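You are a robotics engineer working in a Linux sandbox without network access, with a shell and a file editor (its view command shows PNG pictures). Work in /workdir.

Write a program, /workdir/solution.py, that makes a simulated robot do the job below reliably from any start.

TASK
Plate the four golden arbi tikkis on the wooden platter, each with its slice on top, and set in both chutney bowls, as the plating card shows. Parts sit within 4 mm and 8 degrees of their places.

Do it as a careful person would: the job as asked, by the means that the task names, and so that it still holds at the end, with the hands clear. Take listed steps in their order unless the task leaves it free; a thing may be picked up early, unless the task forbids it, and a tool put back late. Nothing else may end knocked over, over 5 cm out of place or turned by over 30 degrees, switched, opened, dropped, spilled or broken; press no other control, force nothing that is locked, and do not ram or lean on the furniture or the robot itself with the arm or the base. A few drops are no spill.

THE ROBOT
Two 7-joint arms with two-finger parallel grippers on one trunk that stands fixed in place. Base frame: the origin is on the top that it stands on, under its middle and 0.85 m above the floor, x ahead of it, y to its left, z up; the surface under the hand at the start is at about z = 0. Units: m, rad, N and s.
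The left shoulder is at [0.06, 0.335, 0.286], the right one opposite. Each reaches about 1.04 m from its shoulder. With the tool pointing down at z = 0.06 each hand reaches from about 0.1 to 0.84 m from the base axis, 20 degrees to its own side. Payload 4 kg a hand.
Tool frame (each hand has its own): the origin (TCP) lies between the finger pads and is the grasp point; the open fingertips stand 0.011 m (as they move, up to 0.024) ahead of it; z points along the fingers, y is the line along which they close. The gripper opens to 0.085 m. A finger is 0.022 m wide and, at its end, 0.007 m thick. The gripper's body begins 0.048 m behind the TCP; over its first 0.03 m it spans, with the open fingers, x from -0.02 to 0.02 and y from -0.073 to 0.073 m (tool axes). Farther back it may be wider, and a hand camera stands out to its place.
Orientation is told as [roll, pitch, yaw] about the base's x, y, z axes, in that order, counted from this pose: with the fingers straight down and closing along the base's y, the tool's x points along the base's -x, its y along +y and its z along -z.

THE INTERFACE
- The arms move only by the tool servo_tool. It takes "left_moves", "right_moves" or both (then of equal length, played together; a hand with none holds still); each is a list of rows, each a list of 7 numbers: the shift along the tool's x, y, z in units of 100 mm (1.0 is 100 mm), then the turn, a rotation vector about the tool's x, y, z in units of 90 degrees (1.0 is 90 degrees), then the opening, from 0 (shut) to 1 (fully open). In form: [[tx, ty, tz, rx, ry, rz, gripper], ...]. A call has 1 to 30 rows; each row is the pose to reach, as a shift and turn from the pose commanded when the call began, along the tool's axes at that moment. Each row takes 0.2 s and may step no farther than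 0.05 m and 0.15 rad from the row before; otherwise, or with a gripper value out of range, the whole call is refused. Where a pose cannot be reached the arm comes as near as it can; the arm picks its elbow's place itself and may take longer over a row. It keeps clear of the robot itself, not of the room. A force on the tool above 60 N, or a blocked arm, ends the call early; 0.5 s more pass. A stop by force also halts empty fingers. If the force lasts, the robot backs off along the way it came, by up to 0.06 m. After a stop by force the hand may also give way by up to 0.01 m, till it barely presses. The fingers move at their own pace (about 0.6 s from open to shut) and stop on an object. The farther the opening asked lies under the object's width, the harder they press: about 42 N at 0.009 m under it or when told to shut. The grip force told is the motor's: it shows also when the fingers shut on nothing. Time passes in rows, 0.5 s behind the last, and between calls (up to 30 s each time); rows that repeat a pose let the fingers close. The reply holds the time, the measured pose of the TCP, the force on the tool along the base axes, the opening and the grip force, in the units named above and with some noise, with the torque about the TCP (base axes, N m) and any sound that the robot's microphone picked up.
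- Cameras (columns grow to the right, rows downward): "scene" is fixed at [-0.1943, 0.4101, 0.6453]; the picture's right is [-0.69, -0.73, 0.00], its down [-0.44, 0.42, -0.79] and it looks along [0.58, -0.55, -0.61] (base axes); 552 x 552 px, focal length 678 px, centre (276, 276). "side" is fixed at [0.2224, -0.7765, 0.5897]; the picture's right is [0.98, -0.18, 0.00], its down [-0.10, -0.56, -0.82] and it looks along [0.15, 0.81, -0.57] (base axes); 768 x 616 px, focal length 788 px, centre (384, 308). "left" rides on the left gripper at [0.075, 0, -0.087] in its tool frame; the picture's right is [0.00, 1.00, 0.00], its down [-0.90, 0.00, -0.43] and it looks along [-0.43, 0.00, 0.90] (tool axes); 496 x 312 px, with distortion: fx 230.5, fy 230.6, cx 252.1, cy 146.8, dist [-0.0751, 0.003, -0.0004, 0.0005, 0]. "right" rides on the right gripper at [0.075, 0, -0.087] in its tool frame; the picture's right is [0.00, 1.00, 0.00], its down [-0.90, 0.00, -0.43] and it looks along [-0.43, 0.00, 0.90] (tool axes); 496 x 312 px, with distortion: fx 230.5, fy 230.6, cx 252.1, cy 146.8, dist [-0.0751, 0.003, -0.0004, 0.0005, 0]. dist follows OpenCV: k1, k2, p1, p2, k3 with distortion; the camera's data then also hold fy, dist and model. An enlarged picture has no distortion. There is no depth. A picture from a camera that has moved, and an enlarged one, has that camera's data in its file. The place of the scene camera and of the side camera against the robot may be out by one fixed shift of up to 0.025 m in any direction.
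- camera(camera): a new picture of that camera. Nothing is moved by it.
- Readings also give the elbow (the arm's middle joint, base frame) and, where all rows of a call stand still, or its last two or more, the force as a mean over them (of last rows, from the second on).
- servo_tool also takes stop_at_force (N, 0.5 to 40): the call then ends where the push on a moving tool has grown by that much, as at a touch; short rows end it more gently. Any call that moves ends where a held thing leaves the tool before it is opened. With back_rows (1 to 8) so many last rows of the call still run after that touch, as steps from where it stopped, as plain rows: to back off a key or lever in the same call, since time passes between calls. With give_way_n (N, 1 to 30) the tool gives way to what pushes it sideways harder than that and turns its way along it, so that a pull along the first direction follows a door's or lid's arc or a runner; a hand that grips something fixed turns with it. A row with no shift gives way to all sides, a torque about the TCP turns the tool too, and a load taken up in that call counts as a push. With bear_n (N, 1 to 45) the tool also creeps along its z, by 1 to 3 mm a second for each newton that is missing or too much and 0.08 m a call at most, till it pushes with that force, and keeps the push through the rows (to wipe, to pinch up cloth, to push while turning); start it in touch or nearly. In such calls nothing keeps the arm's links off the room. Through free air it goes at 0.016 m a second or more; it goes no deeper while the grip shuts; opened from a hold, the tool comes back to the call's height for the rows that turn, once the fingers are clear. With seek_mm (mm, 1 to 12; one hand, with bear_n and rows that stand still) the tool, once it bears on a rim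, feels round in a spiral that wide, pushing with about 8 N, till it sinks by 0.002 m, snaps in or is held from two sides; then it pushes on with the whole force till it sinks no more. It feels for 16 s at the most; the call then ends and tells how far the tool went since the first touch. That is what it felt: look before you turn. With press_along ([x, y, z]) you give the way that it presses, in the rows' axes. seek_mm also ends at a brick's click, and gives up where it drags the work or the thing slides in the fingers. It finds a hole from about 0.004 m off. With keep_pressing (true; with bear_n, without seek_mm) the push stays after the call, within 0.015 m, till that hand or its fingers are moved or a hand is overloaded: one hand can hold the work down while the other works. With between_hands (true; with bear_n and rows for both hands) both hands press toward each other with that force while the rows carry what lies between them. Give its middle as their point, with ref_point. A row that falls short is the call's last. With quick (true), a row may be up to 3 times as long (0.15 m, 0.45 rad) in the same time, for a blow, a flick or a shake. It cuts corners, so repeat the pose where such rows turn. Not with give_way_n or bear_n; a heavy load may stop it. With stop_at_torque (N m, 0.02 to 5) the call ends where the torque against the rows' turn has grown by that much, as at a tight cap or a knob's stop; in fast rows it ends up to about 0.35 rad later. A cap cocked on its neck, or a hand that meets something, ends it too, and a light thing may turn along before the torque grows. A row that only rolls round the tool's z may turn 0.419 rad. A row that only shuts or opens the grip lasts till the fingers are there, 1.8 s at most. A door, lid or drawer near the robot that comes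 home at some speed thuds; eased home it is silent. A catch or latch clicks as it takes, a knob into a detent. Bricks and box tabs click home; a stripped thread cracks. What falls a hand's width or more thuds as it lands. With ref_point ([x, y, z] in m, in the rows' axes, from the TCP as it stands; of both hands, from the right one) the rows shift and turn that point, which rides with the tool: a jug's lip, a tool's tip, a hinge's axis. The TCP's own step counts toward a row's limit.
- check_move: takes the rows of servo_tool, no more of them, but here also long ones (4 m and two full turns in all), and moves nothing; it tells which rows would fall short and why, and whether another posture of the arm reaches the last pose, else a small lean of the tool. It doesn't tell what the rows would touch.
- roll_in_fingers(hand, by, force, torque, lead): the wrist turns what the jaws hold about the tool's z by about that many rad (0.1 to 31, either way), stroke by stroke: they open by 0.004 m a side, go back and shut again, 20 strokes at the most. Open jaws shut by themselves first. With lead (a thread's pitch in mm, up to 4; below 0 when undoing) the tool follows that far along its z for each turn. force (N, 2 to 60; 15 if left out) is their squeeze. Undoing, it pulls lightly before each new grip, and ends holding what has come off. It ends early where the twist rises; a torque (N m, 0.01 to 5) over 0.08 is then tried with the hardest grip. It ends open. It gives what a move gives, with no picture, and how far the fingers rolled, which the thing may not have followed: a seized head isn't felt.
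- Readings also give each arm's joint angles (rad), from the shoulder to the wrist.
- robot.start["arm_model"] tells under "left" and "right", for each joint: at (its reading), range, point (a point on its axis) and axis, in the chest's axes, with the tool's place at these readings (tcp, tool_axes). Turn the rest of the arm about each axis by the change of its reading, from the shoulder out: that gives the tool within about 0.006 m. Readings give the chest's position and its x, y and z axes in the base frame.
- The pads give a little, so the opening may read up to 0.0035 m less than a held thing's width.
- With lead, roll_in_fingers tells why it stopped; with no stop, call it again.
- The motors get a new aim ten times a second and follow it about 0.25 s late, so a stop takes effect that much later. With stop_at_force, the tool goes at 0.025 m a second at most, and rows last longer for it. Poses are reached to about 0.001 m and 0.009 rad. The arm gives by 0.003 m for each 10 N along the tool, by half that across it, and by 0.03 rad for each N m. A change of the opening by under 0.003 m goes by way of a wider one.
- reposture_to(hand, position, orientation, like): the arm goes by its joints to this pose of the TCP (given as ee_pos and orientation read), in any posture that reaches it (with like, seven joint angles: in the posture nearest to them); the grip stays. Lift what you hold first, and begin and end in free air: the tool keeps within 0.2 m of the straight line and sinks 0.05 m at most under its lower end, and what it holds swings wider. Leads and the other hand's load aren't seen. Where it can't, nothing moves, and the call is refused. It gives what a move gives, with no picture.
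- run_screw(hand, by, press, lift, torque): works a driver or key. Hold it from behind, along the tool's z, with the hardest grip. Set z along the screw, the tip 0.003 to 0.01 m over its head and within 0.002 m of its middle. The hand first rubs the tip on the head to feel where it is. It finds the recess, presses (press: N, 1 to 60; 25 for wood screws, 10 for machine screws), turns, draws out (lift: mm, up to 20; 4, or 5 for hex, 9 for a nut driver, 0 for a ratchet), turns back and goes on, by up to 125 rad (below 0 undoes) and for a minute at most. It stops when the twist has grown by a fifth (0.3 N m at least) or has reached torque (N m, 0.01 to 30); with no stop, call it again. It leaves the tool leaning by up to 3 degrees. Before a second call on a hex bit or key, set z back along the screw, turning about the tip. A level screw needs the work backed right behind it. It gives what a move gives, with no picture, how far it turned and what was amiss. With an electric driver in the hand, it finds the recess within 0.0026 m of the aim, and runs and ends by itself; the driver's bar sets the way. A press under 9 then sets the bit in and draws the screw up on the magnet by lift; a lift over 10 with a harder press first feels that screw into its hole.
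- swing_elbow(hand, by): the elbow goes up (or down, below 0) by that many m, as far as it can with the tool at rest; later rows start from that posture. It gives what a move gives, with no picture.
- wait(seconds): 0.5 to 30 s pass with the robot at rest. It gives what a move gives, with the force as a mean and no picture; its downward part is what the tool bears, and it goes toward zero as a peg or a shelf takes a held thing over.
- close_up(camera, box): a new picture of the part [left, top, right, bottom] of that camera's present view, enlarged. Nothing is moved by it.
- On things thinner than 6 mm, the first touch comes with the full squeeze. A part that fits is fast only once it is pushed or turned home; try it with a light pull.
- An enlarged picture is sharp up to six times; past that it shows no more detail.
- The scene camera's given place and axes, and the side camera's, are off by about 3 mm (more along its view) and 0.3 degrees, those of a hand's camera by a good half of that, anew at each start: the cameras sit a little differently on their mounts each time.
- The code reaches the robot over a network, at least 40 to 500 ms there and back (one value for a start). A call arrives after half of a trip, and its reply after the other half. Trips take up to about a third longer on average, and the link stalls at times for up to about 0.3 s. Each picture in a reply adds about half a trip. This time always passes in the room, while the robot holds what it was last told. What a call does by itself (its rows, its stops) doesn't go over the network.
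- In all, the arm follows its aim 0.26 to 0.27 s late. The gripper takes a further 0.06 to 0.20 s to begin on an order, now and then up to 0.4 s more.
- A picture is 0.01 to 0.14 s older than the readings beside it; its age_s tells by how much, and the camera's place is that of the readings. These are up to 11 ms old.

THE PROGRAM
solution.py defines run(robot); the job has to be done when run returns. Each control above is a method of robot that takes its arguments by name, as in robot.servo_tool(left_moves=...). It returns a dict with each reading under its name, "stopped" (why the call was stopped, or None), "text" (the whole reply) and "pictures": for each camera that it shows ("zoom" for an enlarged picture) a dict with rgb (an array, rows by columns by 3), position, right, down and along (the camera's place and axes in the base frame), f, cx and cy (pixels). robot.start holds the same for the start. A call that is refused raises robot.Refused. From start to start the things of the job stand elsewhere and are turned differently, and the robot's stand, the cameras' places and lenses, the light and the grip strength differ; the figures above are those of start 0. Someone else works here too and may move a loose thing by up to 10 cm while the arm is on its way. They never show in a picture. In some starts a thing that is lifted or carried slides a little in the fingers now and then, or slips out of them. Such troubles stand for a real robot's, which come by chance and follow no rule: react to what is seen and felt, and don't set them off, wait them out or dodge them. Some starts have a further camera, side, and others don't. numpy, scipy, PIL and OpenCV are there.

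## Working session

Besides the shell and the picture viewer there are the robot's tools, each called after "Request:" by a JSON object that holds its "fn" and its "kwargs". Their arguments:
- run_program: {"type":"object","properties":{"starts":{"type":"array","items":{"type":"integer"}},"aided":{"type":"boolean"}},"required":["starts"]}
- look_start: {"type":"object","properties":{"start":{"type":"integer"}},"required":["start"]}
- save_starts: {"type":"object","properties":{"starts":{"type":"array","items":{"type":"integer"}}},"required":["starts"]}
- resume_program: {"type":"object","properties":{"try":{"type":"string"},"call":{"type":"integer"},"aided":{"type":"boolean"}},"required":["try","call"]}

Start 0 reads:
t: 0.0
left_ee_pos: [0.4417, 0.1283, 0.2874]
left_orientation: [0.0, 0.0, 0.0]
left_wrist_force: [0.2, 0.2, -0.6]
left_moment: [0.02, -0.01, 0.0]
left_width: 0.085
left_gripper_force: 0.0
left_joint angles: [0.087, 0.37, -0.565, 1.529, 0.202, 1.302, 2.464]
left_elbow: [0.209, 0.322, 0.6778]
right_ee_pos: [0.4752, -0.2635, 0.2573]
right_orientation: [0.0, 0.0, 0.0]
right_wrist_force: [0.4, -0.7, 0.3]
right_moment: [-0.02, 0.02, 0.01]
right_width: 0.085
right_gripper_force: 0.1
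right_joint angles: [-0.478, 0.471, -0.944, 1.625, 0.398, 1.251, 2.601]
right_elbow: [0.2214, -0.4211, 0.6635]
chest position: [0.0001, -0.0001, 0.2858]
chest axes: [[1.0, 0.0, 0.0], [0.0, 1.0, 0.0], [0.0, 0.0, 1.0]]
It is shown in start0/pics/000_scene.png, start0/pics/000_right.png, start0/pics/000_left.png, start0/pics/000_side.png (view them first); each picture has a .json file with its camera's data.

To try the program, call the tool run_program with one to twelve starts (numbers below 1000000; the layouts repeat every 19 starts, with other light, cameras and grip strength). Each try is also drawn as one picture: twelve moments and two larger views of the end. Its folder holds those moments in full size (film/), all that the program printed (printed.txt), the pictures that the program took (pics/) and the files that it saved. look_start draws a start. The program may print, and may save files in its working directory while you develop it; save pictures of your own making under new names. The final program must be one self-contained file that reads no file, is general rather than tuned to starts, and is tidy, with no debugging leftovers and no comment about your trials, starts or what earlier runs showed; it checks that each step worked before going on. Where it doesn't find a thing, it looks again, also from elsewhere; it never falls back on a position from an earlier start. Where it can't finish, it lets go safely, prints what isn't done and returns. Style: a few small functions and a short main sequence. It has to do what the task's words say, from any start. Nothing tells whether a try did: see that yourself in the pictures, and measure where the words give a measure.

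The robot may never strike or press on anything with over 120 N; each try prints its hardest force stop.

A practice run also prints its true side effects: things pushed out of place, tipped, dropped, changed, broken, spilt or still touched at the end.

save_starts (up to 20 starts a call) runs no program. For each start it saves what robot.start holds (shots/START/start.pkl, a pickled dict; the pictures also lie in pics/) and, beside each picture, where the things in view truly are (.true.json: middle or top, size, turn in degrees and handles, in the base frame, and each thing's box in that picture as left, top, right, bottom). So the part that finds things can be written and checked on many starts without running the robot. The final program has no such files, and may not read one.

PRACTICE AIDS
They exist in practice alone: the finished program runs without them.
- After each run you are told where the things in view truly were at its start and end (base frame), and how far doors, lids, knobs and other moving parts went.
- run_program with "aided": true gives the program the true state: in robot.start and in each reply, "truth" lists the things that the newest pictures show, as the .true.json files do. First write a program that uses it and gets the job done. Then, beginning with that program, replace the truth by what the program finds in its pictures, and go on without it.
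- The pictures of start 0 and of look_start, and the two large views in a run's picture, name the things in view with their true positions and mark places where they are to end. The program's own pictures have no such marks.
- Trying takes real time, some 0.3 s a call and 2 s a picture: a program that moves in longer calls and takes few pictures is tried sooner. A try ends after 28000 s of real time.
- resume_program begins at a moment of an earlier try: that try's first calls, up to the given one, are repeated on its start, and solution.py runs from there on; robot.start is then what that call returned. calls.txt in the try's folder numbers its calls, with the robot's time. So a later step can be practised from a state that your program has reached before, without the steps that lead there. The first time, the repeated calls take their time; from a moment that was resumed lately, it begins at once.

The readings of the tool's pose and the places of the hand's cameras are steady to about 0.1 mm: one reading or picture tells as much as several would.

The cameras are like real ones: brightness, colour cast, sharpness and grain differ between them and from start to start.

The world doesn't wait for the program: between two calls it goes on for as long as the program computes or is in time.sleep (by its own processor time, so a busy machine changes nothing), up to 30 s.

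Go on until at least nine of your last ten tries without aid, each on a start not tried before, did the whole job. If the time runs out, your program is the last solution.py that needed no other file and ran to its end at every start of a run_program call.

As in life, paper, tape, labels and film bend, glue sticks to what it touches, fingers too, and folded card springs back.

```bash
cd /workdir; ls -laR . | head -50; cat start0/pics/*.json; nproc; free -g
```

```text
.:
total 16
drwxr-xr-x  4 agent agent 4096 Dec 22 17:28 .
drwxr-xr-x 22 root  root  4096 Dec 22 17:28 ..
drwxr-xr-x  2 agent agent 4096 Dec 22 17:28 pics
drwxr-xr-x  3 agent agent 4096 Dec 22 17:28 start0

./pics:
total 8
drwxr-xr-x 2 agent agent 4096 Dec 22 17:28 .
drwxr-xr-x 4 agent agent 4096 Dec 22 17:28 ..

./start0:
total 12
drwxr-xr-x 3 agent agent 4096 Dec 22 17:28 .
drwxr-xr-x 4 agent agent 4096 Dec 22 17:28 ..
drwxr-xr-x 2 agent agent 4096 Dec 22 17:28 pics

./start0/pics:
total 1688
drwxr-xr-x 2 agent agent   4096 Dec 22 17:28 .
drwxr-xr-x 3 agent agent   4096 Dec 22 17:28 ..
-rw-r--r-- 1 agent agent    270 Jan  1  1970 000_left.json
-rw-r--r-- 1 agent agent 229587 Jan  1  1970 000_left.png
-rw-r--r-- 1 agent agent    275 Jan  1  1970 000_right.json
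-rw-r--r-- 1 agent agent 237346 Jan  1  1970 000_right.png
-rw-r--r-- 1 agent agent    199 Jan  1  1970 000_scene.json
-rw-r--r-- 1 agent agent 522608 Jan  1  1970 000_scene.png
-rw-r--r-- 1 agent agent    198 Jan  1  1970 000_side.json
-rw-r--r-- 1 agent agent 706404 Jan  1  1970 000_side.png
{"position": [0.3665, 0.1272, 0.3741], "right": [0.0004, 1.0, -0.0015], "down": [0.9028, 0.0003, 0.43], "along": [0.43, -0.0016, -0.9028], "f": 230.5, "cx": 252.1, "cy": 146.8, "fy": 230.6, "dist": [-0.0751, 0.003, -0.0004, 0.0005, 0], "model": "radial", "age_s": 0.045}{"position": [0.4001, -0.2631, 0.345], "right": [0.0009, 1.0, -0.0017], "down": [0.9029, -0.0001, 0.4299], "along": [0.4299, -0.0018, -0.9029], "f": 230.5, "cx": 252.1, "cy": 146.8, "fy": 230.6, "dist": [-0.0751, 0.003, -0.0004, 0.0005, 0], "model": "radial", "age_s": 0.049}{"position": [-0.1943, 0.4101, 0.6453], "right": [-0.6887, -0.7251, 0.0], "down": [-0.441, 0.4189, -0.7937], "along": [0.5755, -0.5466, -0.6083], "f": 678.0, "cx": 276.0, "cy": 276.0, "age_s": 0.041}{"position": [0.2224, -0.7765, 0.5897], "right": [0.9837, -0.1797, 0.0], "down": [-0.1028, -0.5627, -0.8203], "along": [0.1474, 0.8069, -0.572], "f": 787.8, "cx": 384.0, "cy": 308.0, "age_s": 0.103}2
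               total        used        free      shared  buff/cache   available
Mem:               3           0           3           0           0           3
Swap:              0           0           0
```

View /workdir/start0/pics/000_scene.png

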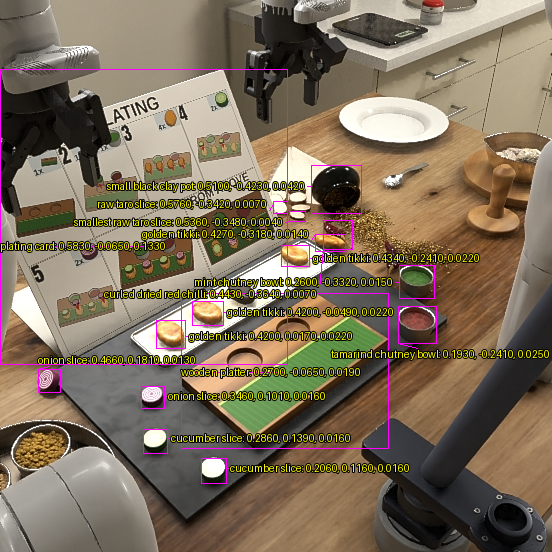

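View /workdir/start0/pics/000_side.png

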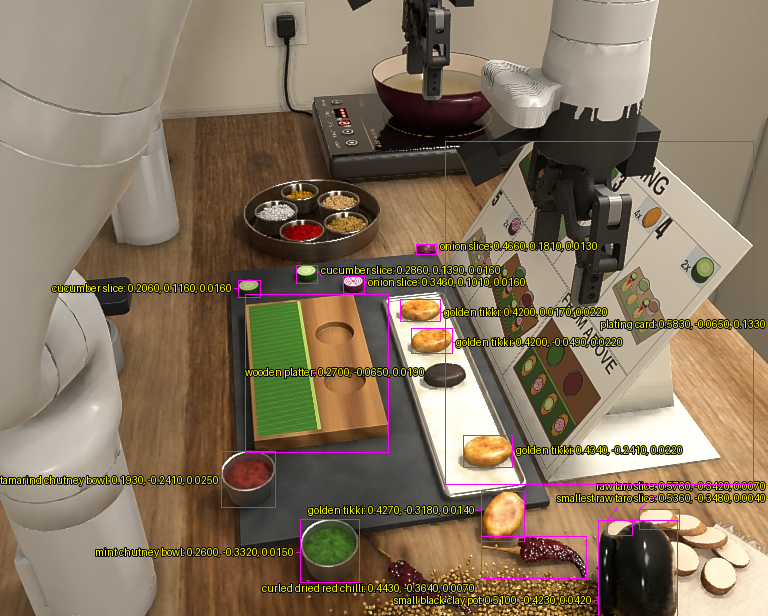

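View /workdir/start0/pics/000_left.png

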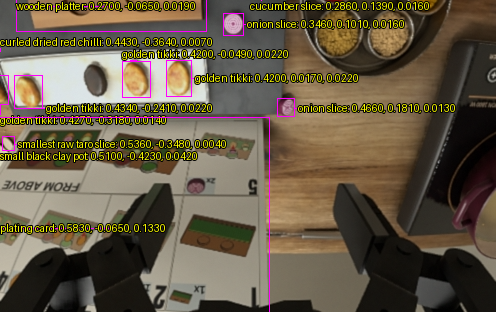

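View /workdir/start0/pics/000_right.png

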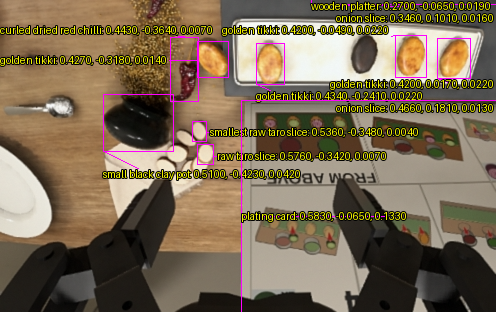

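Request:
{"fn": "save_starts", "kwargs": {"starts": [0,1,2,3,4,5,6,7,8,9,10,11,12,13,14,15,16,17,18]}}

```text
shots/0: start.pkl, pics/000_scene.true.json, pics/000_right.true.json, pics/000_left.true.json, pics/000_side.true.json
shots/1: start.pkl, pics/000_scene.true.json, pics/000_right.true.json, pics/000_left.true.json, pics/000_side.true.json
shots/2: start.pkl, pics/000_scene.true.json, pics/000_right.true.json, pics/000_left.true.json, pics/000_side.true.json
shots/3: start.pkl, pics/000_scene.true.json, pics/000_right.true.json, pics/000_left.true.json, pics/000_side.true.json
shots/4: start.pkl, pics/000_scene.true.json, pics/000_right.true.json, pics/000_left.true.json, pics/000_side.true.json
shots/5: start.pkl, pics/000_scene.true.json, pics/000_right.true.json, pics/000_left.true.json, pics/000_side.true.json
shots/6: start.pkl, pics/000_scene.true.json, pics/000_right.true.json, pics/000_left.true.json, pics/000_side.true.json
shots/7: start.pkl, pics/000_scene.true.json, pics/000_right.true.json, pics/000_left.true.json, pics/000_side.true.json
shots/8: start.pkl, pics/000_scene.true.json, pics/000_right.true.json, pics/000_left.true.json, pics/000_side.true.json
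shots/9: start.pkl, pics/000_scene.true.json, pics/000_right.true.json, pics/000_left.true.json, pics/000_side.true.json
shots/10: start.pkl, pics/000_scene.true.json, pics/000_right.true.json, pics/000_left.true.json, pics/000_side.true.json
shots/11: start.pkl, pics/000_scene.true.json, pics/000_right.true.json, pics/000_left.true.json, pics/000_side.true.json
shots/12: start.pkl, pics/000_scene.true.json, pics/000_right.true.json, pics/000_left.true.json, pics/000_side.true.json
shots/13: start.pkl, pics/000_scene.true.json, pics/000_right.true.json, pics/000_left.true.json, pics/000_side.true.json
shots/14: start.pkl, pics/000_scene.true.json, pics/000_right.true.json, pics/000_left.true.json, pics/000_side.true.json
shots/15: start.pkl, pics/000_scene.true.json, pics/000_right.true.json, pics/000_left.true.json, pics/000_side.true.json
shots/16: start.pkl, pics/000_scene.true.json, pics/000_right.true.json, pics/000_left.true.json, pics/000_side.true.json
shots/17: start.pkl, pics/000_scene.true.json, pics/000_right.true.json, pics/000_left.true.json, pics/000_side.true.json
shots/18: start.pkl, pics/000_scene.true.json, pics/000_right.true.json, pics/000_left.true.json, pics/000_side.true.json
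```

```bash
cd /workdir; ls shots/0/pics; cat shots/0/pics/000_scene.true.json; echo; cat shots/0/pics/000_side.true.json; python3 -c "
import pickle
d=pickle.load(open('shots/0/start.pkl','rb'))
for k,v in d.items():
    if k=='pictures':
        for c,p in v.items(): print(c,{a:(b if a!='rgb' else b.shape) for a,b in p.items()})
    else: print(k,v)
"; python3 -V; python3 -c "import cv2,scipy,numpy;print(cv2.__version__,scipy.__version__,numpy.__version__)"; pip list 2>/dev/null
```

```text
000_left.json
000_left.png
000_left.true.json
000_right.json
000_right.png
000_right.true.json
000_scene.json
000_scene.png
000_scene.true.json
000_side.json
000_side.png
000_side.true.json
{"time_s": 0.0, "things": [{"name": "wooden platter", "centre": [0.27, -0.065, 0.019], "size": [0.25, 0.14, 0.018], "yaw": -90.0, "tilt": 0, "foot_top_z": [0.01, 0.028], "box": [181, 293, 388, 448]}, {"name": "golden tikki", "centre": [0.42, 0.017, 0.022], "size": [0.051, 0.035, 0.016], "yaw": -6.0, "tilt": 0, "foot_top_z": [0.014, 0.03], "box": [156, 320, 185, 348]}, {"name": "golden tikki", "centre": [0.42, -0.049, 0.022], "size": [0.051, 0.035, 0.016], "yaw": 7.0, "tilt": 0, "foot_top_z": [0.014, 0.03], "box": [192, 301, 223, 325]}, {"name": "golden tikki", "centre": [0.434, -0.241, 0.022], "size": [0.051, 0.035, 0.016], "yaw": 2.0, "tilt": 0, "foot_top_z": [0.014, 0.03], "box": [281, 245, 309, 266]}, {"name": "golden tikki", "centre": [0.427, -0.318, 0.014], "size": [0.051, 0.035, 0.016], "yaw": 44.0, "tilt": 20, "foot_top_z": [-0.004, 0.032], "box": [315, 234, 345, 251]}, {"name": "cucumber slice", "centre": [0.206, 0.116, 0.016], "size": [0.028, 0.028, 0.011], "yaw": -117.0, "tilt": 0, "foot_top_z": [0.01, 0.021], "box": [201, 458, 226, 483]}, {"name": "onion slice", "centre": [0.466, 0.181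, 0.013], "size": [0.028, 0.028, 0.011], "yaw": 167.0, "tilt": 38, "foot_top_z": [-0.002, 0.027], "box": [38, 369, 60, 392]}, {"name": "cucumber slice", "centre": [0.286, 0.139, 0.016], "size": [0.028, 0.028, 0.011], "yaw": -170.0, "tilt": 0, "foot_top_z": [0.01, 0.021], "box": [143, 429, 167, 453]}, {"name": "onion slice", "centre": [0.346, 0.101, 0.016], "size": [0.028, 0.028, 0.011], "yaw": -112.0, "tilt": 0, "foot_top_z": [0.01, 0.021], "box": [141, 386, 164, 408]}, {"name": "mint chutney bowl", "centre": [0.26, -0.332, 0.015], "size": [0.052, 0.051, 0.03], "yaw": 179.0, "tilt": 0, "foot_top_z": [0.0, 0.03], "box": [399, 265, 434, 298]}, {"name": "tamarind chutney bowl", "centre": [0.193, -0.241, 0.025], "size": [0.052, 0.051, 0.03], "yaw": 157.0, "tilt": 0, "foot_top_z": [0.01, 0.04], "box": [398, 306, 436, 343]}, {"name": "curled dried red chilli", "centre": [0.443, -0.364, 0.007], "size": [0.049, 0.089, 0.015], "yaw": -90.0, "tilt": 4, "foot_top_z": [-0.004, 0.017], "box": [323, 220, 352, 249]}, {"name": "small black clay pot", "centre": [0.51, -0.423, 0.042], "size": [0.094, 0.094, 0.057], "yaw": -122.0, "tilt": 106, "foot_top_z": [-0.021, 0.105], "box": [311, 165, 361, 213]}, {"name": "smallest raw taro slice", "centre": [0.536, -0.348, 0.004], "size": [0.022, 0.033, 0.007], "yaw": -90.0, "tilt": 0, "foot_top_z": [0.0, 0.007], "box": [289, 211, 305, 221]}, {"name": "raw taro slice", "centre": [0.576, -0.342, 0.007], "size": [0.026, 0.036, 0.006], "yaw": -91.0, "tilt": 20, "foot_top_z": [-0.003, 0.016], "box": [273, 201, 287, 213]}, {"name": "plating card", "centre": [0.583, -0.065, 0.133], "size": [0.42, 0.193, 0.265], "yaw": -90.0, "tilt": 0, "foot_top_z": [0.0, 0.265], "box": [0, 69, 287, 364]}]}
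{"time_s": 0.0, "things": [{"name": "wooden platter", "centre": [0.27, -0.065, 0.019], "size": [0.25, 0.14, 0.018], "yaw": -90.0, "tilt": 0, "foot_top_z": [0.01, 0.028], "box": [245, 294, 388, 452]}, {"name": "golden tikki", "centre": [0.42, 0.017, 0.022], "size": [0.051, 0.035, 0.016], "yaw": -6.0, "tilt": 0, "foot_top_z": [0.014, 0.03], "box": [400, 299, 440, 321]}, {"name": "golden tikki", "centre": [0.42, -0.049, 0.022], "size": [0.051, 0.035, 0.016], "yaw": 7.0, "tilt": 0, "foot_top_z": [0.014, 0.03], "box": [411, 328, 452, 353]}, {"name": "golden tikki", "centre": [0.434, -0.241, 0.022], "size": [0.051, 0.035, 0.016], "yaw": 2.0, "tilt": 0, "foot_top_z": [0.014, 0.03], "box": [463, 435, 512, 467]}, {"name": "golden tikki", "centre": [0.427, -0.318, 0.014], "size": [0.051, 0.035, 0.016], "yaw": 44.0, "tilt": 20, "foot_top_z": [-0.004, 0.032], "box": [481, 491, 524, 541]}, {"name": "cucumber slice", "centre": [0.206, 0.116, 0.016], "size": [0.028, 0.028, 0.011], "yaw": -117.0, "tilt": 0, "foot_top_z": [0.01, 0.021], "box": [238, 280, 260, 297]}, {"name": "onion slice", "centre": [0.466, 0.181, 0.013], "size": [0.028, 0.028, 0.011], "yaw": 167.0, "tilt": 38, "foot_top_z": [-0.002, 0.027], "box": [416, 244, 436, 254]}, {"name": "cucumber slice", "centre": [0.286, 0.139, 0.016], "size": [0.028, 0.028, 0.011], "yaw": -170.0, "tilt": 0, "foot_top_z": [0.01, 0.021], "box": [296, 265, 317, 283]}, {"name": "onion slice", "centre": [0.346, 0.101, 0.016], "size": [0.028, 0.028, 0.011], "yaw": -112.0, "tilt": 0, "foot_top_z": [0.01, 0.021], "box": [343, 276, 364, 293]}, {"name": "mint chutney bowl", "centre": [0.26, -0.332, 0.015], "size": [0.052, 0.051, 0.03], "yaw": 179.0, "tilt": 0, "foot_top_z": [0.0, 0.03], "box": [300, 519, 359, 582]}, {"name": "tamarind chutney bowl", "centre":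 [0.193, -0.241, 0.025], "size": [0.052, 0.051, 0.03], "yaw": 157.0, "tilt": 0, "foot_top_z": [0.01, 0.04], "box": [221, 451, 275, 507]}, {"name": "curled dried red chilli", "centre": [0.443, -0.364, 0.007], "size": [0.049, 0.089, 0.015], "yaw": -90.0, "tilt": 4, "foot_top_z": [-0.004, 0.017], "box": [481, 536, 586, 578]}, {"name": "small black clay pot", "centre": [0.51, -0.423, 0.042], "size": [0.094, 0.094, 0.057], "yaw": -122.0, "tilt": 106, "foot_top_z": [-0.021, 0.105], "box": [598, 520, 677, 616]}, {"name": "smallest raw taro slice", "centre": [0.536, -0.348, 0.004], "size": [0.022, 0.033, 0.007], "yaw": -90.0, "tilt": 0, "foot_top_z": [0.0, 0.007], "box": [607, 520, 632, 535]}, {"name": "raw taro slice", "centre": [0.576, -0.342, 0.007], "size": [0.026, 0.036, 0.006], "yaw": -91.0, "tilt": 20, "foot_top_z": [-0.003, 0.016], "box": [639, 509, 679, 529]}, {"name": "plating card", "centre": [0.583, -0.065, 0.133], "size": [0.42, 0.193, 0.265], "yaw": -90.0, "tilt": 0, "foot_top_z": [0.0, 0.265], "box": [445, 141, 753, 484]}]}stopped None
text t: 0.0
left_ee_pos: [0.4417, 0.1283, 0.2874]
left_orientation: [0.0, 0.0, 0.0]
left_wrist_force: [0.2, 0.2, -0.6]
left_moment: [0.02, -0.01, 0.0]
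left_width: 0.085
left_gripper_force: 0.0
left_joint angles: [0.087, 0.37, -0.565, 1.529, 0.202, 1.302, 2.464]
left_elbow: [0.209, 0.322, 0.6778]
right_ee_pos: [0.4752, -0.2635, 0.2573]
right_orientation: [0.0, 0.0, 0.0]
right_wrist_force: [0.4, -0.7, 0.3]
right_moment: [-0.02, 0.02, 0.01]
right_width: 0.085
right_gripper_force: 0.1
right_joint angles: [-0.478, 0.471, -0.944, 1.625, 0.398, 1.251, 2.601]
right_elbow: [0.2214, -0.4211, 0.6635]
chest position: [0.0001, -0.0001, 0.2858]
chest axes: [[1.0, 0.0, 0.0], [0.0, 1.0, 0.0], [0.0, 0.0, 1.0]]
t 0.0
left_ee_pos [0.4417, 0.1283, 0.2874]
left_orientation [0.0, 0.0, 0.0]
left_wrist_force [0.2, 0.2, -0.6]
left_moment [0.02, -0.01, 0.0]
left_width 0.085
left_gripper_force 0.0
left_joint angles [0.087, 0.37, -0.565, 1.529, 0.202, 1.302, 2.464]
left_elbow [0.209, 0.322, 0.6778]
right_ee_pos [0.4752, -0.2635, 0.2573]
right_orientation [0.0, 0.0, 0.0]
right_wrist_force [0.4, -0.7, 0.3]
right_moment [-0.02, 0.02, 0.01]
right_width 0.085
right_gripper_force 0.1
right_joint angles [-0.478, 0.471, -0.944, 1.625, 0.398, 1.251, 2.601]
right_elbow [0.2214, -0.4211, 0.6635]
chest position [0.0001, -0.0001, 0.2858]
chest axes [[1.0, 0.0, 0.0], [0.0, 1.0, 0.0], [0.0, 0.0, 1.0]]
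scene {'position': array([-0.1943,  0.4101,  0.6453]), 'right': array([-0.6887, -0.7251,  0.    ]), 'down': array([-0.441 ,  0.4189, -0.7937]), 'along': array([ 0.5755, -0.5466, -0.6083]), 'f': 678.0, 'cx': 276.0, 'cy': 276.0, 'age_s': 0.041, 'rgb': (552, 552, 3)}
right {'position': array([ 0.4001, -0.2631,  0.345 ]), 'right': array([ 9.0e-04,  1.0e+00, -1.7e-03]), 'down': array([ 9.029e-01, -1.000e-04,  4.299e-01]), 'along': array([ 0.4299, -0.0018, -0.9029]), 'f': 230.5, 'cx': 252.1, 'cy': 146.8, 'fy': 230.6, 'dist': array([-0.0751,  0.003 , -0.0004,  0.0005,  0.    ]), 'model': 'radial', 'age_s': 0.049, 'rgb': (312, 496, 3)}
left {'position': array([0.3665, 0.1272, 0.3741]), 'right': array([ 4.0e-04,  1.0e+00, -1.5e-03]), 'down': array([9.028e-01, 3.000e-04, 4.300e-01]), 'along': array([ 0.43  , -0.0016, -0.9028]), 'f': 230.5, 'cx': 252.1, 'cy': 146.8, 'fy': 230.6, 'dist': array([-0.0751,  0.003 , -0.0004,  0.0005,  0.    ]), 'model': 'radial', 'age_s': 0.045, 'rgb': (312, 496, 3)}
side {'position': array([ 0.2224, -0.7765,  0.5897]), 'right': array([ 0.9837, -0.1797,  0.    ]), 'down': array([-0.1028, -0.5627, -0.8203]), 'along': array([ 0.1474,  0.8069, -0.572 ]), 'f': 787.8, 'cx': 384.0, 'cy': 308.0, 'age_s': 0.103, 'rgb': (616, 768, 3)}
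arm_model {'left': {'at': [0.08796, 0.37036, -0.56514, 1.52838, 0.20263, 1.30167, 2.4651], 'range': [[-3.05433, 3.05433], [-2.19911, 2.19911], [-3.05433, 3.05433], [0.03491, 2.53073], [-3.05433, 3.05433], [-2.04204, 2.04204], [-3.05433, 3.05433]], 'point': [[0.06, 0.33, -0.1283], [0.0605, 0.3354, 0.0], [0.1369, 0.335, 0.1961], [0.2091, 0.3232, 0.3935], [0.3622, 0.1924, 0.3393], [0.4417, 0.1283, 0.3111], [0.4416, 0.1282, 0.1437]], 'axis': [[0.0, 0.0, -1.0], [0.0878, 0.9961, 0.0], [0.3606, -0.0318, 0.9322], [0.5715, 0.7974, -0.1939], [0.7518, -0.6034, -0.2659], [0.626, 0.7798, 0.0001], [0.0, 0.0001, -1.0]], 'slides': [False, False, False, False, False, False, False], 'tcp': [0.4416, 0.1282, 0.0016], 'tool_axes': [[-1.0, -0.0001, 0.0], [-0.0001, 1.0, 0.0001], [0.0, 0.0001, -1.0]]}, 'right': {'at': [-0.47822, 0.47176, -0.94422, 1.6242, 0.39811, 1.25175, 2.60037], 'range': [[-3.05433, 3.05433], [-2.19911, 2.19911], [-3.05433, 3.05433], [0.03491, 2.53073], [-3.05433, 3.05433], [-2.04204, 2.04204], [-3.05433, 3.05433]], 'point': [[0.06, -0.33, -0.1283], [0.0575, -0.3348, 0.0], [0.1395, -0.3844, 0.1874], [0.222, -0.423, 0.3772], [0.3892, -0.3156, 0.3142], [0.4754, -0.2636, 0.2809], [0.4753, -0.2635, 0.1135]], 'axis': [[0.0, 0.0, 1.0], [0.4603, 0.8878, 0.0], [-0.4034, 0.2092, -0.8908], [-0.3707, 0.8527, 0.3681], [-0.8138, -0.4892, 0.3137], [-0.5152, 0.8571, 0.0], [0.0, 0.0, 1.0]], 'slides': [False, False, False, False, False, False, False], 'tcp': [0.4753, -0.2635, -0.0286], 'tool_axes': [[-1.0, 0.0001, 0.0], [0.0001, 1.0, 0.0], [0.0, 0.0, -1.0]]}}
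Python 3.13.15
4.12.0 1.16.1 2.3.5
```

```bash
cd /workdir; mkdir -p dev v; cat > dev/mont.py <<'E'
import pickle,cv2,numpy as np,sys
def load(s): return pickle.load(open(f'/workdir/shots/{s}/start.pkl','rb'))
def tile(ims,cols,w=None):
    h=max(i.shape[0] for i in ims); w=max(i.shape[1] for i in ims)
    rows=(len(ims)+cols-1)//cols
    o=np.zeros((rows*h,cols*w,3),np.uint8)
    for k,i in enumerate(ims): o[k//cols*h:k//cols*h+i.shape[0],k%cols*w:k%cols*w+i.shape[1]]=i
    return o
if __name__=='__main__':
  for g in range(0,19,6):
    ims=[]
    for s in range(g,min(19,g+6)):
        d=load(s); im=d['pictures']['scene']['rgb'].copy(); cv2.putText(im,str(s),(5,25),0,1,(255,0,255),2); ims.append(im)
    cv2.imwrite(f'v/scene{g}.png',tile(ims,3)[...,::-1])
E
python3 dev/mont.py; python3 - <<'E'
import json,glob,pickle
for s in range(19):
    th={}
    for f in glob.glob(f'/workdir/shots/{s}/pics/*.true.json'):
        for t in json.load(open(f))['things']:
            th[(t['name'],tuple(t['centre']))]=t
    d=pickle.load(open(f'/workdir/shots/{s}/start.pkl','rb'))
    print('==',s,list(d['pictures']),d['left_ee_pos'],d['right_ee_pos'],d['pictures']['scene']['position'],d['pictures']['scene']['rgb'].shape,d['pictures']['left']['f'],d['pictures']['left']['rgb'].shape)
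    if s<7:
      for k in sorted(th):
        t=th[k]; print('  ',t['name'],t['centre'],t['size'],t['yaw'],t['tilt'],t['foot_top_z'])
E
```

```text
== 0 ['scene', 'right', 'left', 'side'] [0.4417, 0.1283, 0.2874] [0.4752, -0.2635, 0.2573] [-0.1943  0.4101  0.6453] (552, 552, 3) 230.5 (312, 496, 3)
   cucumber slice [0.206, 0.116, 0.016] [0.028, 0.028, 0.011] -117.0 0 [0.01, 0.021]
   cucumber slice [0.286, 0.139, 0.016] [0.028, 0.028, 0.011] -170.0 0 [0.01, 0.021]
   curled dried red chilli [0.443, -0.364, 0.007] [0.049, 0.089, 0.015] -90.0 4 [-0.004, 0.017]
   golden tikki [0.42, -0.049, 0.022] [0.051, 0.035, 0.016] 7.0 0 [0.014, 0.03]
   golden tikki [0.42, 0.017, 0.022] [0.051, 0.035, 0.016] -6.0 0 [0.014, 0.03]
   golden tikki [0.427, -0.318, 0.014] [0.051, 0.035, 0.016] 44.0 20 [-0.004, 0.032]
   golden tikki [0.434, -0.241, 0.022] [0.051, 0.035, 0.016] 2.0 0 [0.014, 0.03]
   mint chutney bowl [0.26, -0.332, 0.015] [0.052, 0.051, 0.03] 179.0 0 [0.0, 0.03]
   onion slice [0.346, 0.101, 0.016] [0.028, 0.028, 0.011] -112.0 0 [0.01, 0.021]
   onion slice [0.466, 0.181, 0.013] [0.028, 0.028, 0.011] 167.0 38 [-0.002, 0.027]
   plating card [0.583, -0.065, 0.133] [0.42, 0.193, 0.265] -90.0 0 [0.0, 0.265]
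   raw taro slice [0.576, -0.342, 0.007] [0.026, 0.036, 0.006] -91.0 20 [-0.003, 0.016]
   small black clay pot [0.51, -0.423, 0.042] [0.094, 0.094, 0.057] -122.0 106 [-0.021, 0.105]
   smallest raw taro slice [0.536, -0.348, 0.004] [0.022, 0.033, 0.007] -90.0 0 [0.0, 0.007]
   tamarind chutney bowl [0.193, -0.241, 0.025] [0.052, 0.051, 0.03] 157.0 0 [0.01, 0.04]
   wooden platter [0.27, -0.065, 0.019] [0.25, 0.14, 0.018] -90.0 0 [0.01, 0.028]
== 1 ['scene', 'right', 'left', 'side'] [0.4556, 0.0636, 0.2691] [0.3721, -0.2701, 0.3498] [0.8627 0.0454 0.7216] (552, 552, 3) 230.5 (312, 496, 3)
   burnt tikki [0.42, -0.115, 0.022] [0.05, 0.033, 0.015] -2.0 0 [0.014, 0.029]
   coriander powder cup [0.357, 0.246, 0.018] [0.065, 0.063, 0.028] -90.0 0 [0.004, 0.032]
   cucumber slice [0.238, 0.153, 0.016] [0.028, 0.028, 0.011] 180.0 0 [0.01, 0.021]
   cucumber slice [0.456, 0.237, 0.006] [0.028, 0.028, 0.011] -67.0 0 [0.0, 0.011]
   draining tray [0.42, -0.115, 0.014] [0.35, 0.085, 0.008] -90.0 0 [0.01, 0.018]
   golden tikki [0.42, -0.247, 0.022] [0.051, 0.035, 0.016] -8.0 0 [0.014, 0.03]
   golden tikki [0.42, -0.181, 0.022] [0.051, 0.035, 0.016] 3.0 0 [0.014, 0.03]
   golden tikki [0.42, -0.049, 0.022] [0.051, 0.035, 0.016] 7.0 0 [0.014, 0.03]
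   golden tikki [0.42, 0.017, 0.022] [0.051, 0.035, 0.016] -6.0 0 [0.014, 0.03]
   mint chutney bowl [0.32, -0.255, 0.025] [0.052, 0.051, 0.03] -90.0 0 [0.01, 0.04]
   onion slice [0.34, 0.096, 0.016] [0.028, 0.028, 0.011] -75.0 0 [0.01, 0.021]
   onion slice [0.415, 0.12, 0.016] [0.028, 0.028, 0.011] -90.0 0 [0.01, 0.021]
   plating card [0.583, -0.065, 0.133] [0.42, 0.193, 0.265] -90.0 0 [0.0, 0.265]
   slate board [0.33, -0.065, 0.005] [0.48, 0.3, 0.01] -90.0 0 [0.0, 0.01]
   tamarind chutney bowl [0.205, -0.3, 0.025] [0.052, 0.051, 0.03] 151.0 0 [0.01, 0.04]
   wooden platter [0.27, -0.065, 0.019] [0.25, 0.14, 0.018] -90.0 0 [0.01, 0.028]
== 2 ['scene', 'right', 'left', 'side'] [0.4576, 0.2935, 0.2761] [0.3748, -0.0339, 0.2778] [ 0.4249 -0.8639  0.8356] (552, 552, 3) 230.5 (312, 496, 3)
   burnt tikki [0.37, 0.035, 0.022] [0.05, 0.033, 0.015] -2.0 0 [0.014, 0.029]
   coriander powder cup [0.307, 0.396, 0.018] [0.065, 0.063, 0.028] -90.0 0 [0.004, 0.032]
   cucumber slice [0.141, 0.27, 0.016] [0.028, 0.028, 0.011] 28.0 0 [0.01, 0.021]
   cucumber slice [0.215, 0.253, 0.016] [0.028, 0.028, 0.011] -14.0 0 [0.01, 0.021]
   draining tray [0.37, 0.035, 0.014] [0.35, 0.085, 0.008] -90.0 0 [0.01, 0.018]
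   golden tikki [0.368, -0.189, 0.008] [0.051, 0.035, 0.016] -100.0 0 [0.0, 0.016]
   golden tikki [0.37, -0.031, 0.022] [0.051, 0.035, 0.016] 3.0 0 [0.014, 0.03]
   golden tikki [0.37, 0.101, 0.022] [0.051, 0.035, 0.016] 7.0 0 [0.014, 0.03]
   golden tikki [0.377, -0.094, 0.022] [0.051, 0.035, 0.016] 37.0 0 [0.014, 0.03]
   mint chutney bowl [0.27, -0.105, 0.025] [0.052, 0.051, 0.03] -90.0 0 [0.01, 0.04]
   onion slice [0.304, 0.296, 0.016] [0.028, 0.028, 0.011] -166.0 0 [0.01, 0.021]
   onion slice [0.4, 0.256, 0.016] [0.028, 0.028, 0.011] 71.0 0 [0.01, 0.021]
   plating card [0.533, 0.085, 0.133] [0.42, 0.193, 0.265] -90.0 0 [0.0, 0.265]
   slate board [0.28, 0.085, 0.005] [0.48, 0.3, 0.01] -90.0 0 [0.0, 0.01]
   tamarind chutney bowl [0.142, -0.084, 0.025] [0.052, 0.051, 0.03] -173.0 0 [0.01, 0.04]
   wooden platter [0.22, 0.085, 0.019] [0.25, 0.14, 0.018] -90.0 0 [0.01, 0.028]
== 3 ['scene', 'right', 'left', 'side'] [0.4573, 0.0497, 0.2763] [0.4378, -0.3221, 0.299] [-0.4025  0.5497  0.8148] (552, 552, 3) 230.5 (312, 496, 3)
   burnt tikki [0.42, -0.165, 0.022] [0.05, 0.033, 0.015] -2.0 0 [0.014, 0.029]
   coriander powder cup [0.357, 0.196, 0.018] [0.065, 0.063, 0.028] -90.0 0 [0.004, 0.032]
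   cucumber slice [0.206, 0.052, 0.016] [0.028, 0.028, 0.011] 101.0 0 [0.01, 0.021]
   cucumber slice [0.335, 0.1, 0.016] [0.028, 0.028, 0.011] 78.0 0 [0.01, 0.021]
   curled dried red chilli [0.443, -0.414, 0.007] [0.049, 0.089, 0.015] -90.0 4 [-0.004, 0.017]
   golden tikki [0.42, -0.297, 0.022] [0.051, 0.035, 0.016] -8.0 0 [0.014, 0.03]
   golden tikki [0.42, -0.231, 0.022] [0.051, 0.035, 0.016] 3.0 0 [0.014, 0.03]
   golden tikki [0.42, -0.099, 0.022] [0.051, 0.035, 0.016] 7.0 0 [0.014, 0.03]
   golden tikki [0.42, -0.033, 0.022] [0.051, 0.035, 0.016] -6.0 0 [0.014, 0.03]
   mint chutney bowl [0.32, -0.305, 0.025] [0.052, 0.051, 0.03] -90.0 0 [0.01, 0.04]
   onion slice [0.362, 0.043, 0.016] [0.028, 0.028, 0.011] -100.0 0 [0.01, 0.021]
   onion slice [0.447, 0.109, 0.016] [0.028, 0.028, 0.011] 28.0 0 [0.01, 0.021]
   plating card [0.583, -0.115, 0.133] [0.42, 0.193, 0.265] -90.0 0 [0.0, 0.265]
   small black clay pot [0.51, -0.473, 0.042] [0.094, 0.094, 0.057] -122.0 106 [-0.021, 0.105]
   tamarind chutney bowl [0.242, -0.316, 0.025] [0.052, 0.051, 0.03] 76.0 0 [0.01, 0.04]
   wooden platter [0.27, -0.115, 0.019] [0.25, 0.14, 0.018] -90.0 0 [0.01, 0.028]
== 4 ['scene', 'right', 'left', 'side'] [0.3679, 0.0787, 0.3488] [0.4364, -0.3241, 0.2645] [-0.0608  0.3498  0.7759] (552, 552, 3) 230.5 (312, 496, 3)
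   cucumber slice [0.267, 0.102, 0.016] [0.028, 0.028, 0.011] -179.0 0 [0.01, 0.021]
   cucumber slice [0.311, 0.014, 0.016] [0.028, 0.028, 0.011] 75.0 0 [0.01, 0.021]
   curled dried red chilli [0.443, -0.364, 0.007] [0.049, 0.089, 0.015] -90.0 4 [-0.004, 0.017]
   golden tikki [0.355, -0.124, 0.018] [0.051, 0.035, 0.016] -103.0 0 [0.01, 0.026]
   golden tikki [0.42, -0.247, 0.022] [0.051, 0.035, 0.016] -8.0 0 [0.014, 0.03]
   golden tikki [0.42, -0.181, 0.022] [0.051, 0.035, 0.016] 3.0 0 [0.014, 0.03]
   golden tikki [0.42, -0.049, 0.022] [0.051, 0.035, 0.016] 7.0 0 [0.014, 0.03]
   long dried red chilli [0.339, -0.365, 0.005] [0.082, 0.071, 0.013] -90.0 10 [-0.01, 0.02]
   mint chutney bowl [0.32, -0.255, 0.025] [0.052, 0.051, 0.03] -90.0 0 [0.01, 0.04]
   narrow raw taro slice [0.547, -0.37, 0.004] [0.031, 0.027, 0.007] -90.0 0 [0.0, 0.007]
   onion slice [0.282, 0.149, 0.016] [0.028, 0.028, 0.011] 134.0 0 [0.01, 0.021]
   onion slice [0.35, 0.12, 0.016] [0.028, 0.028, 0.011] -90.0 0 [0.01, 0.021]
   small black clay pot [0.51, -0.423, 0.042] [0.094, 0.094, 0.057] -122.0 106 [-0.021, 0.105]
   smallest raw taro slice [0.536, -0.349, 0.004] [0.022, 0.033, 0.007] -90.0 0 [0.0, 0.007]
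   tamarind chutney bowl [0.222, -0.298, 0.025] [0.052, 0.051, 0.03] 30.0 0 [0.01, 0.04]
   wooden platter [0.194, -0.08, 0.019] [0.25, 0.14, 0.018] 89.0 0 [0.01, 0.028]
== 5 ['scene', 'right', 'left', 'side'] [0.4339, 0.152, 0.2951] [0.4289, -0.1658, 0.2857] [-0.0423  0.3312  0.8052] (552, 552, 3) 230.5 (312, 496, 3)
   burnt tikki [0.37, -0.065, 0.022] [0.05, 0.033, 0.015] -2.0 0 [0.014, 0.029]
   cucumber slice [0.189, 0.142, 0.016] [0.028, 0.028, 0.011] -159.0 0 [0.01, 0.021]
   cucumber slice [0.238, 0.194, 0.016] [0.028, 0.028, 0.011] 125.0 0 [0.01, 0.021]
   curled dried red chilli [0.393, -0.314, 0.007] [0.049, 0.089, 0.015] -90.0 4 [-0.004, 0.017]
   draining tray [0.37, -0.065, 0.014] [0.35, 0.085, 0.008] -90.0 0 [0.01, 0.018]
   golden tikki [0.364, -0.137, 0.022] [0.051, 0.035, 0.016] 20.0 0 [0.014, 0.03]
   golden tikki [0.37, -0.197, 0.022] [0.051, 0.035, 0.016] -8.0 0 [0.014, 0.03]
   golden tikki [0.37, 0.001, 0.022] [0.051, 0.035, 0.016] 7.0 0 [0.014, 0.03]
   golden tikki [0.37, 0.067, 0.022] [0.051, 0.035, 0.016] -6.0 0 [0.014, 0.03]
   mint chutney bowl [0.255, -0.186, 0.025] [0.052, 0.051, 0.03] 88.0 0 [0.01, 0.04]
   onion slice [0.285, 0.202, 0.016] [0.028, 0.028, 0.011] -96.0 0 [0.01, 0.021]
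   onion slice [0.378, 0.18, 0.016] [0.028, 0.028, 0.011] -123.0 0 [0.01, 0.021]
   plating card [0.533, -0.015, 0.133] [0.42, 0.193, 0.265] -90.0 0 [0.0, 0.265]
   smallest raw taro slice [0.486, -0.299, 0.004] [0.022, 0.033, 0.007] -90.0 0 [0.0, 0.007]
   tamarind chutney bowl [0.144, -0.245, 0.025] [0.052, 0.051, 0.03] -73.0 0 [0.01, 0.04]
   wooden platter [0.22, -0.015, 0.019] [0.25, 0.14, 0.018] -90.0 0 [0.01, 0.028]
== 6 ['scene', 'right', 'left', 'side'] [0.4349, 0.1494, 0.285] [0.4643, -0.2827, 0.3285] [-0.0568  0.3612  0.769 ] (552, 552, 3) 230.5 (312, 496, 3)
   coriander powder cup [0.357, 0.296, 0.018] [0.065, 0.063, 0.028] -90.0 0 [0.004, 0.032]
   cucumber slice [0.217, 0.152, 0.016] [0.028, 0.028, 0.011] 91.0 0 [0.01, 0.021]
   cucumber slice [0.256, 0.207, 0.016] [0.028, 0.028, 0.011] 2.0 0 [0.01, 0.021]
   curled dried red chilli [0.443, -0.314, 0.007] [0.049, 0.089, 0.015] -90.0 4 [-0.004, 0.017]
   golden tikki [0.32, -0.201, 0.018] [0.051, 0.035, 0.016] 69.0 0 [0.01, 0.026]
   golden tikki [0.42, -0.197, 0.022] [0.051, 0.035, 0.016] -8.0 0 [0.014, 0.03]
   golden tikki [0.42, -0.131, 0.022] [0.051, 0.035, 0.016] 3.0 0 [0.014, 0.03]
   golden tikki [0.42, 0.067, 0.022] [0.051, 0.035, 0.016] -6.0 0 [0.014, 0.03]
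   mint chutney bowl [0.231, -0.282, 0.015] [0.052, 0.051, 0.03] -67.0 0 [0.0, 0.03]
   onion slice [0.35, 0.17, 0.016] [0.028, 0.028, 0.011] -90.0 0 [0.01, 0.021]
   onion slice [0.43, 0.16, 0.016] [0.028, 0.028, 0.011] 102.0 0 [0.01, 0.021]
   plating card [0.583, -0.015, 0.133] [0.42, 0.193, 0.265] -90.0 0 [0.0, 0.265]
   small black clay pot [0.51, -0.373, 0.042] [0.094, 0.094, 0.057] -122.0 106 [-0.021, 0.105]
   smallest raw taro slice [0.536, -0.299, 0.004] [0.022, 0.033, 0.007] -90.0 0 [0.0, 0.007]
   tamarind chutney bowl [0.23, -0.205, 0.025] [0.052, 0.051, 0.03] -90.0 0 [0.01, 0.04]
   wooden platter [0.27, -0.015, 0.019] [0.25, 0.14, 0.018] -90.0 0 [0.01, 0.028]
== 7 ['scene', 'right', 'left', 'side'] [0.4305, 0.162, 0.3322] [0.4087, -0.2106, 0.3529] [-0.0611  0.3713  0.8507] (552, 552, 3) 230.5 (312, 496, 3)
== 8 ['scene', 'right', 'left', 'side'] [0.442, 0.1271, 0.279] [0.4863, -0.2429, 0.3116] [-0.0291  0.3155  0.7864] (552, 552, 3) 230.5 (312, 496, 3)
== 9 ['scene', 'right', 'left', 'side'] [0.4445, 0.1167, 0.3] [0.5075, -0.4341, 0.2537] [-0.054   0.3787  0.7852] (552, 552, 3) 230.5 (312, 496, 3)
== 10 ['scene', 'right', 'left', 'side'] [0.3594, 0.1107, 0.3539] [0.476, -0.2625, 0.3486] [-0.0589  0.2734  0.8345] (552, 552, 3) 230.5 (312, 496, 3)
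== 11 ['scene', 'right', 'left', 'side'] [0.4494, 0.3063, 0.3066] [0.4463, -0.1108, 0.31] [-0.1073 -0.3137  0.8642] (552, 552, 3) 230.5 (312, 496, 3)
== 12 ['scene', 'right', 'left', 'side'] [0.4537, 0.0752, 0.3417] [0.3488, -0.2994, 0.3582] [-0.0059  0.317   0.8001] (552, 552, 3) 230.5 (312, 496, 3)
== 13 ['scene', 'right', 'left', 'side'] [0.4171, 0.1936, 0.3112] [0.3658, -0.0875, 0.3364] [-0.1298 -0.3327  0.8412] (552, 552, 3) 230.5 (312, 496, 3)
== 14 ['scene', 'right', 'left', 'side'] [0.4809, 0.2535, 0.3504] [0.4396, -0.1351, 0.2994] [-0.0841  0.3557  0.826 ] (552, 552, 3) 230.5 (312, 496, 3)
== 15 ['scene', 'right', 'left', 'side'] [0.4098, 0.2088, 0.3163] [0.4204, -0.1866, 0.3545] [ 0.8785 -0.0858  0.6721] (552, 552, 3) 230.5 (312, 496, 3)
== 16 ['scene', 'right', 'left', 'side'] [0.5015, 0.2104, 0.2673] [0.4267, -0.1716, 0.3209] [-0.1263  0.3688  0.749 ] (552, 552, 3) 230.5 (312, 496, 3)
== 17 ['scene', 'right', 'left', 'side'] [0.4498, 0.3055, 0.342] [0.4362, -0.1461, 0.3072] [-0.1376 -0.3865  0.793 ] (552, 552, 3) 230.5 (312, 496, 3)
== 18 ['scene', 'right', 'left', 'side'] [0.4842, 0.4255, 0.3564] [0.3716, -0.0579, 0.3434] [-0.0996 -0.2257  0.8691] (552, 552, 3) 230.5 (312, 496, 3)
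```

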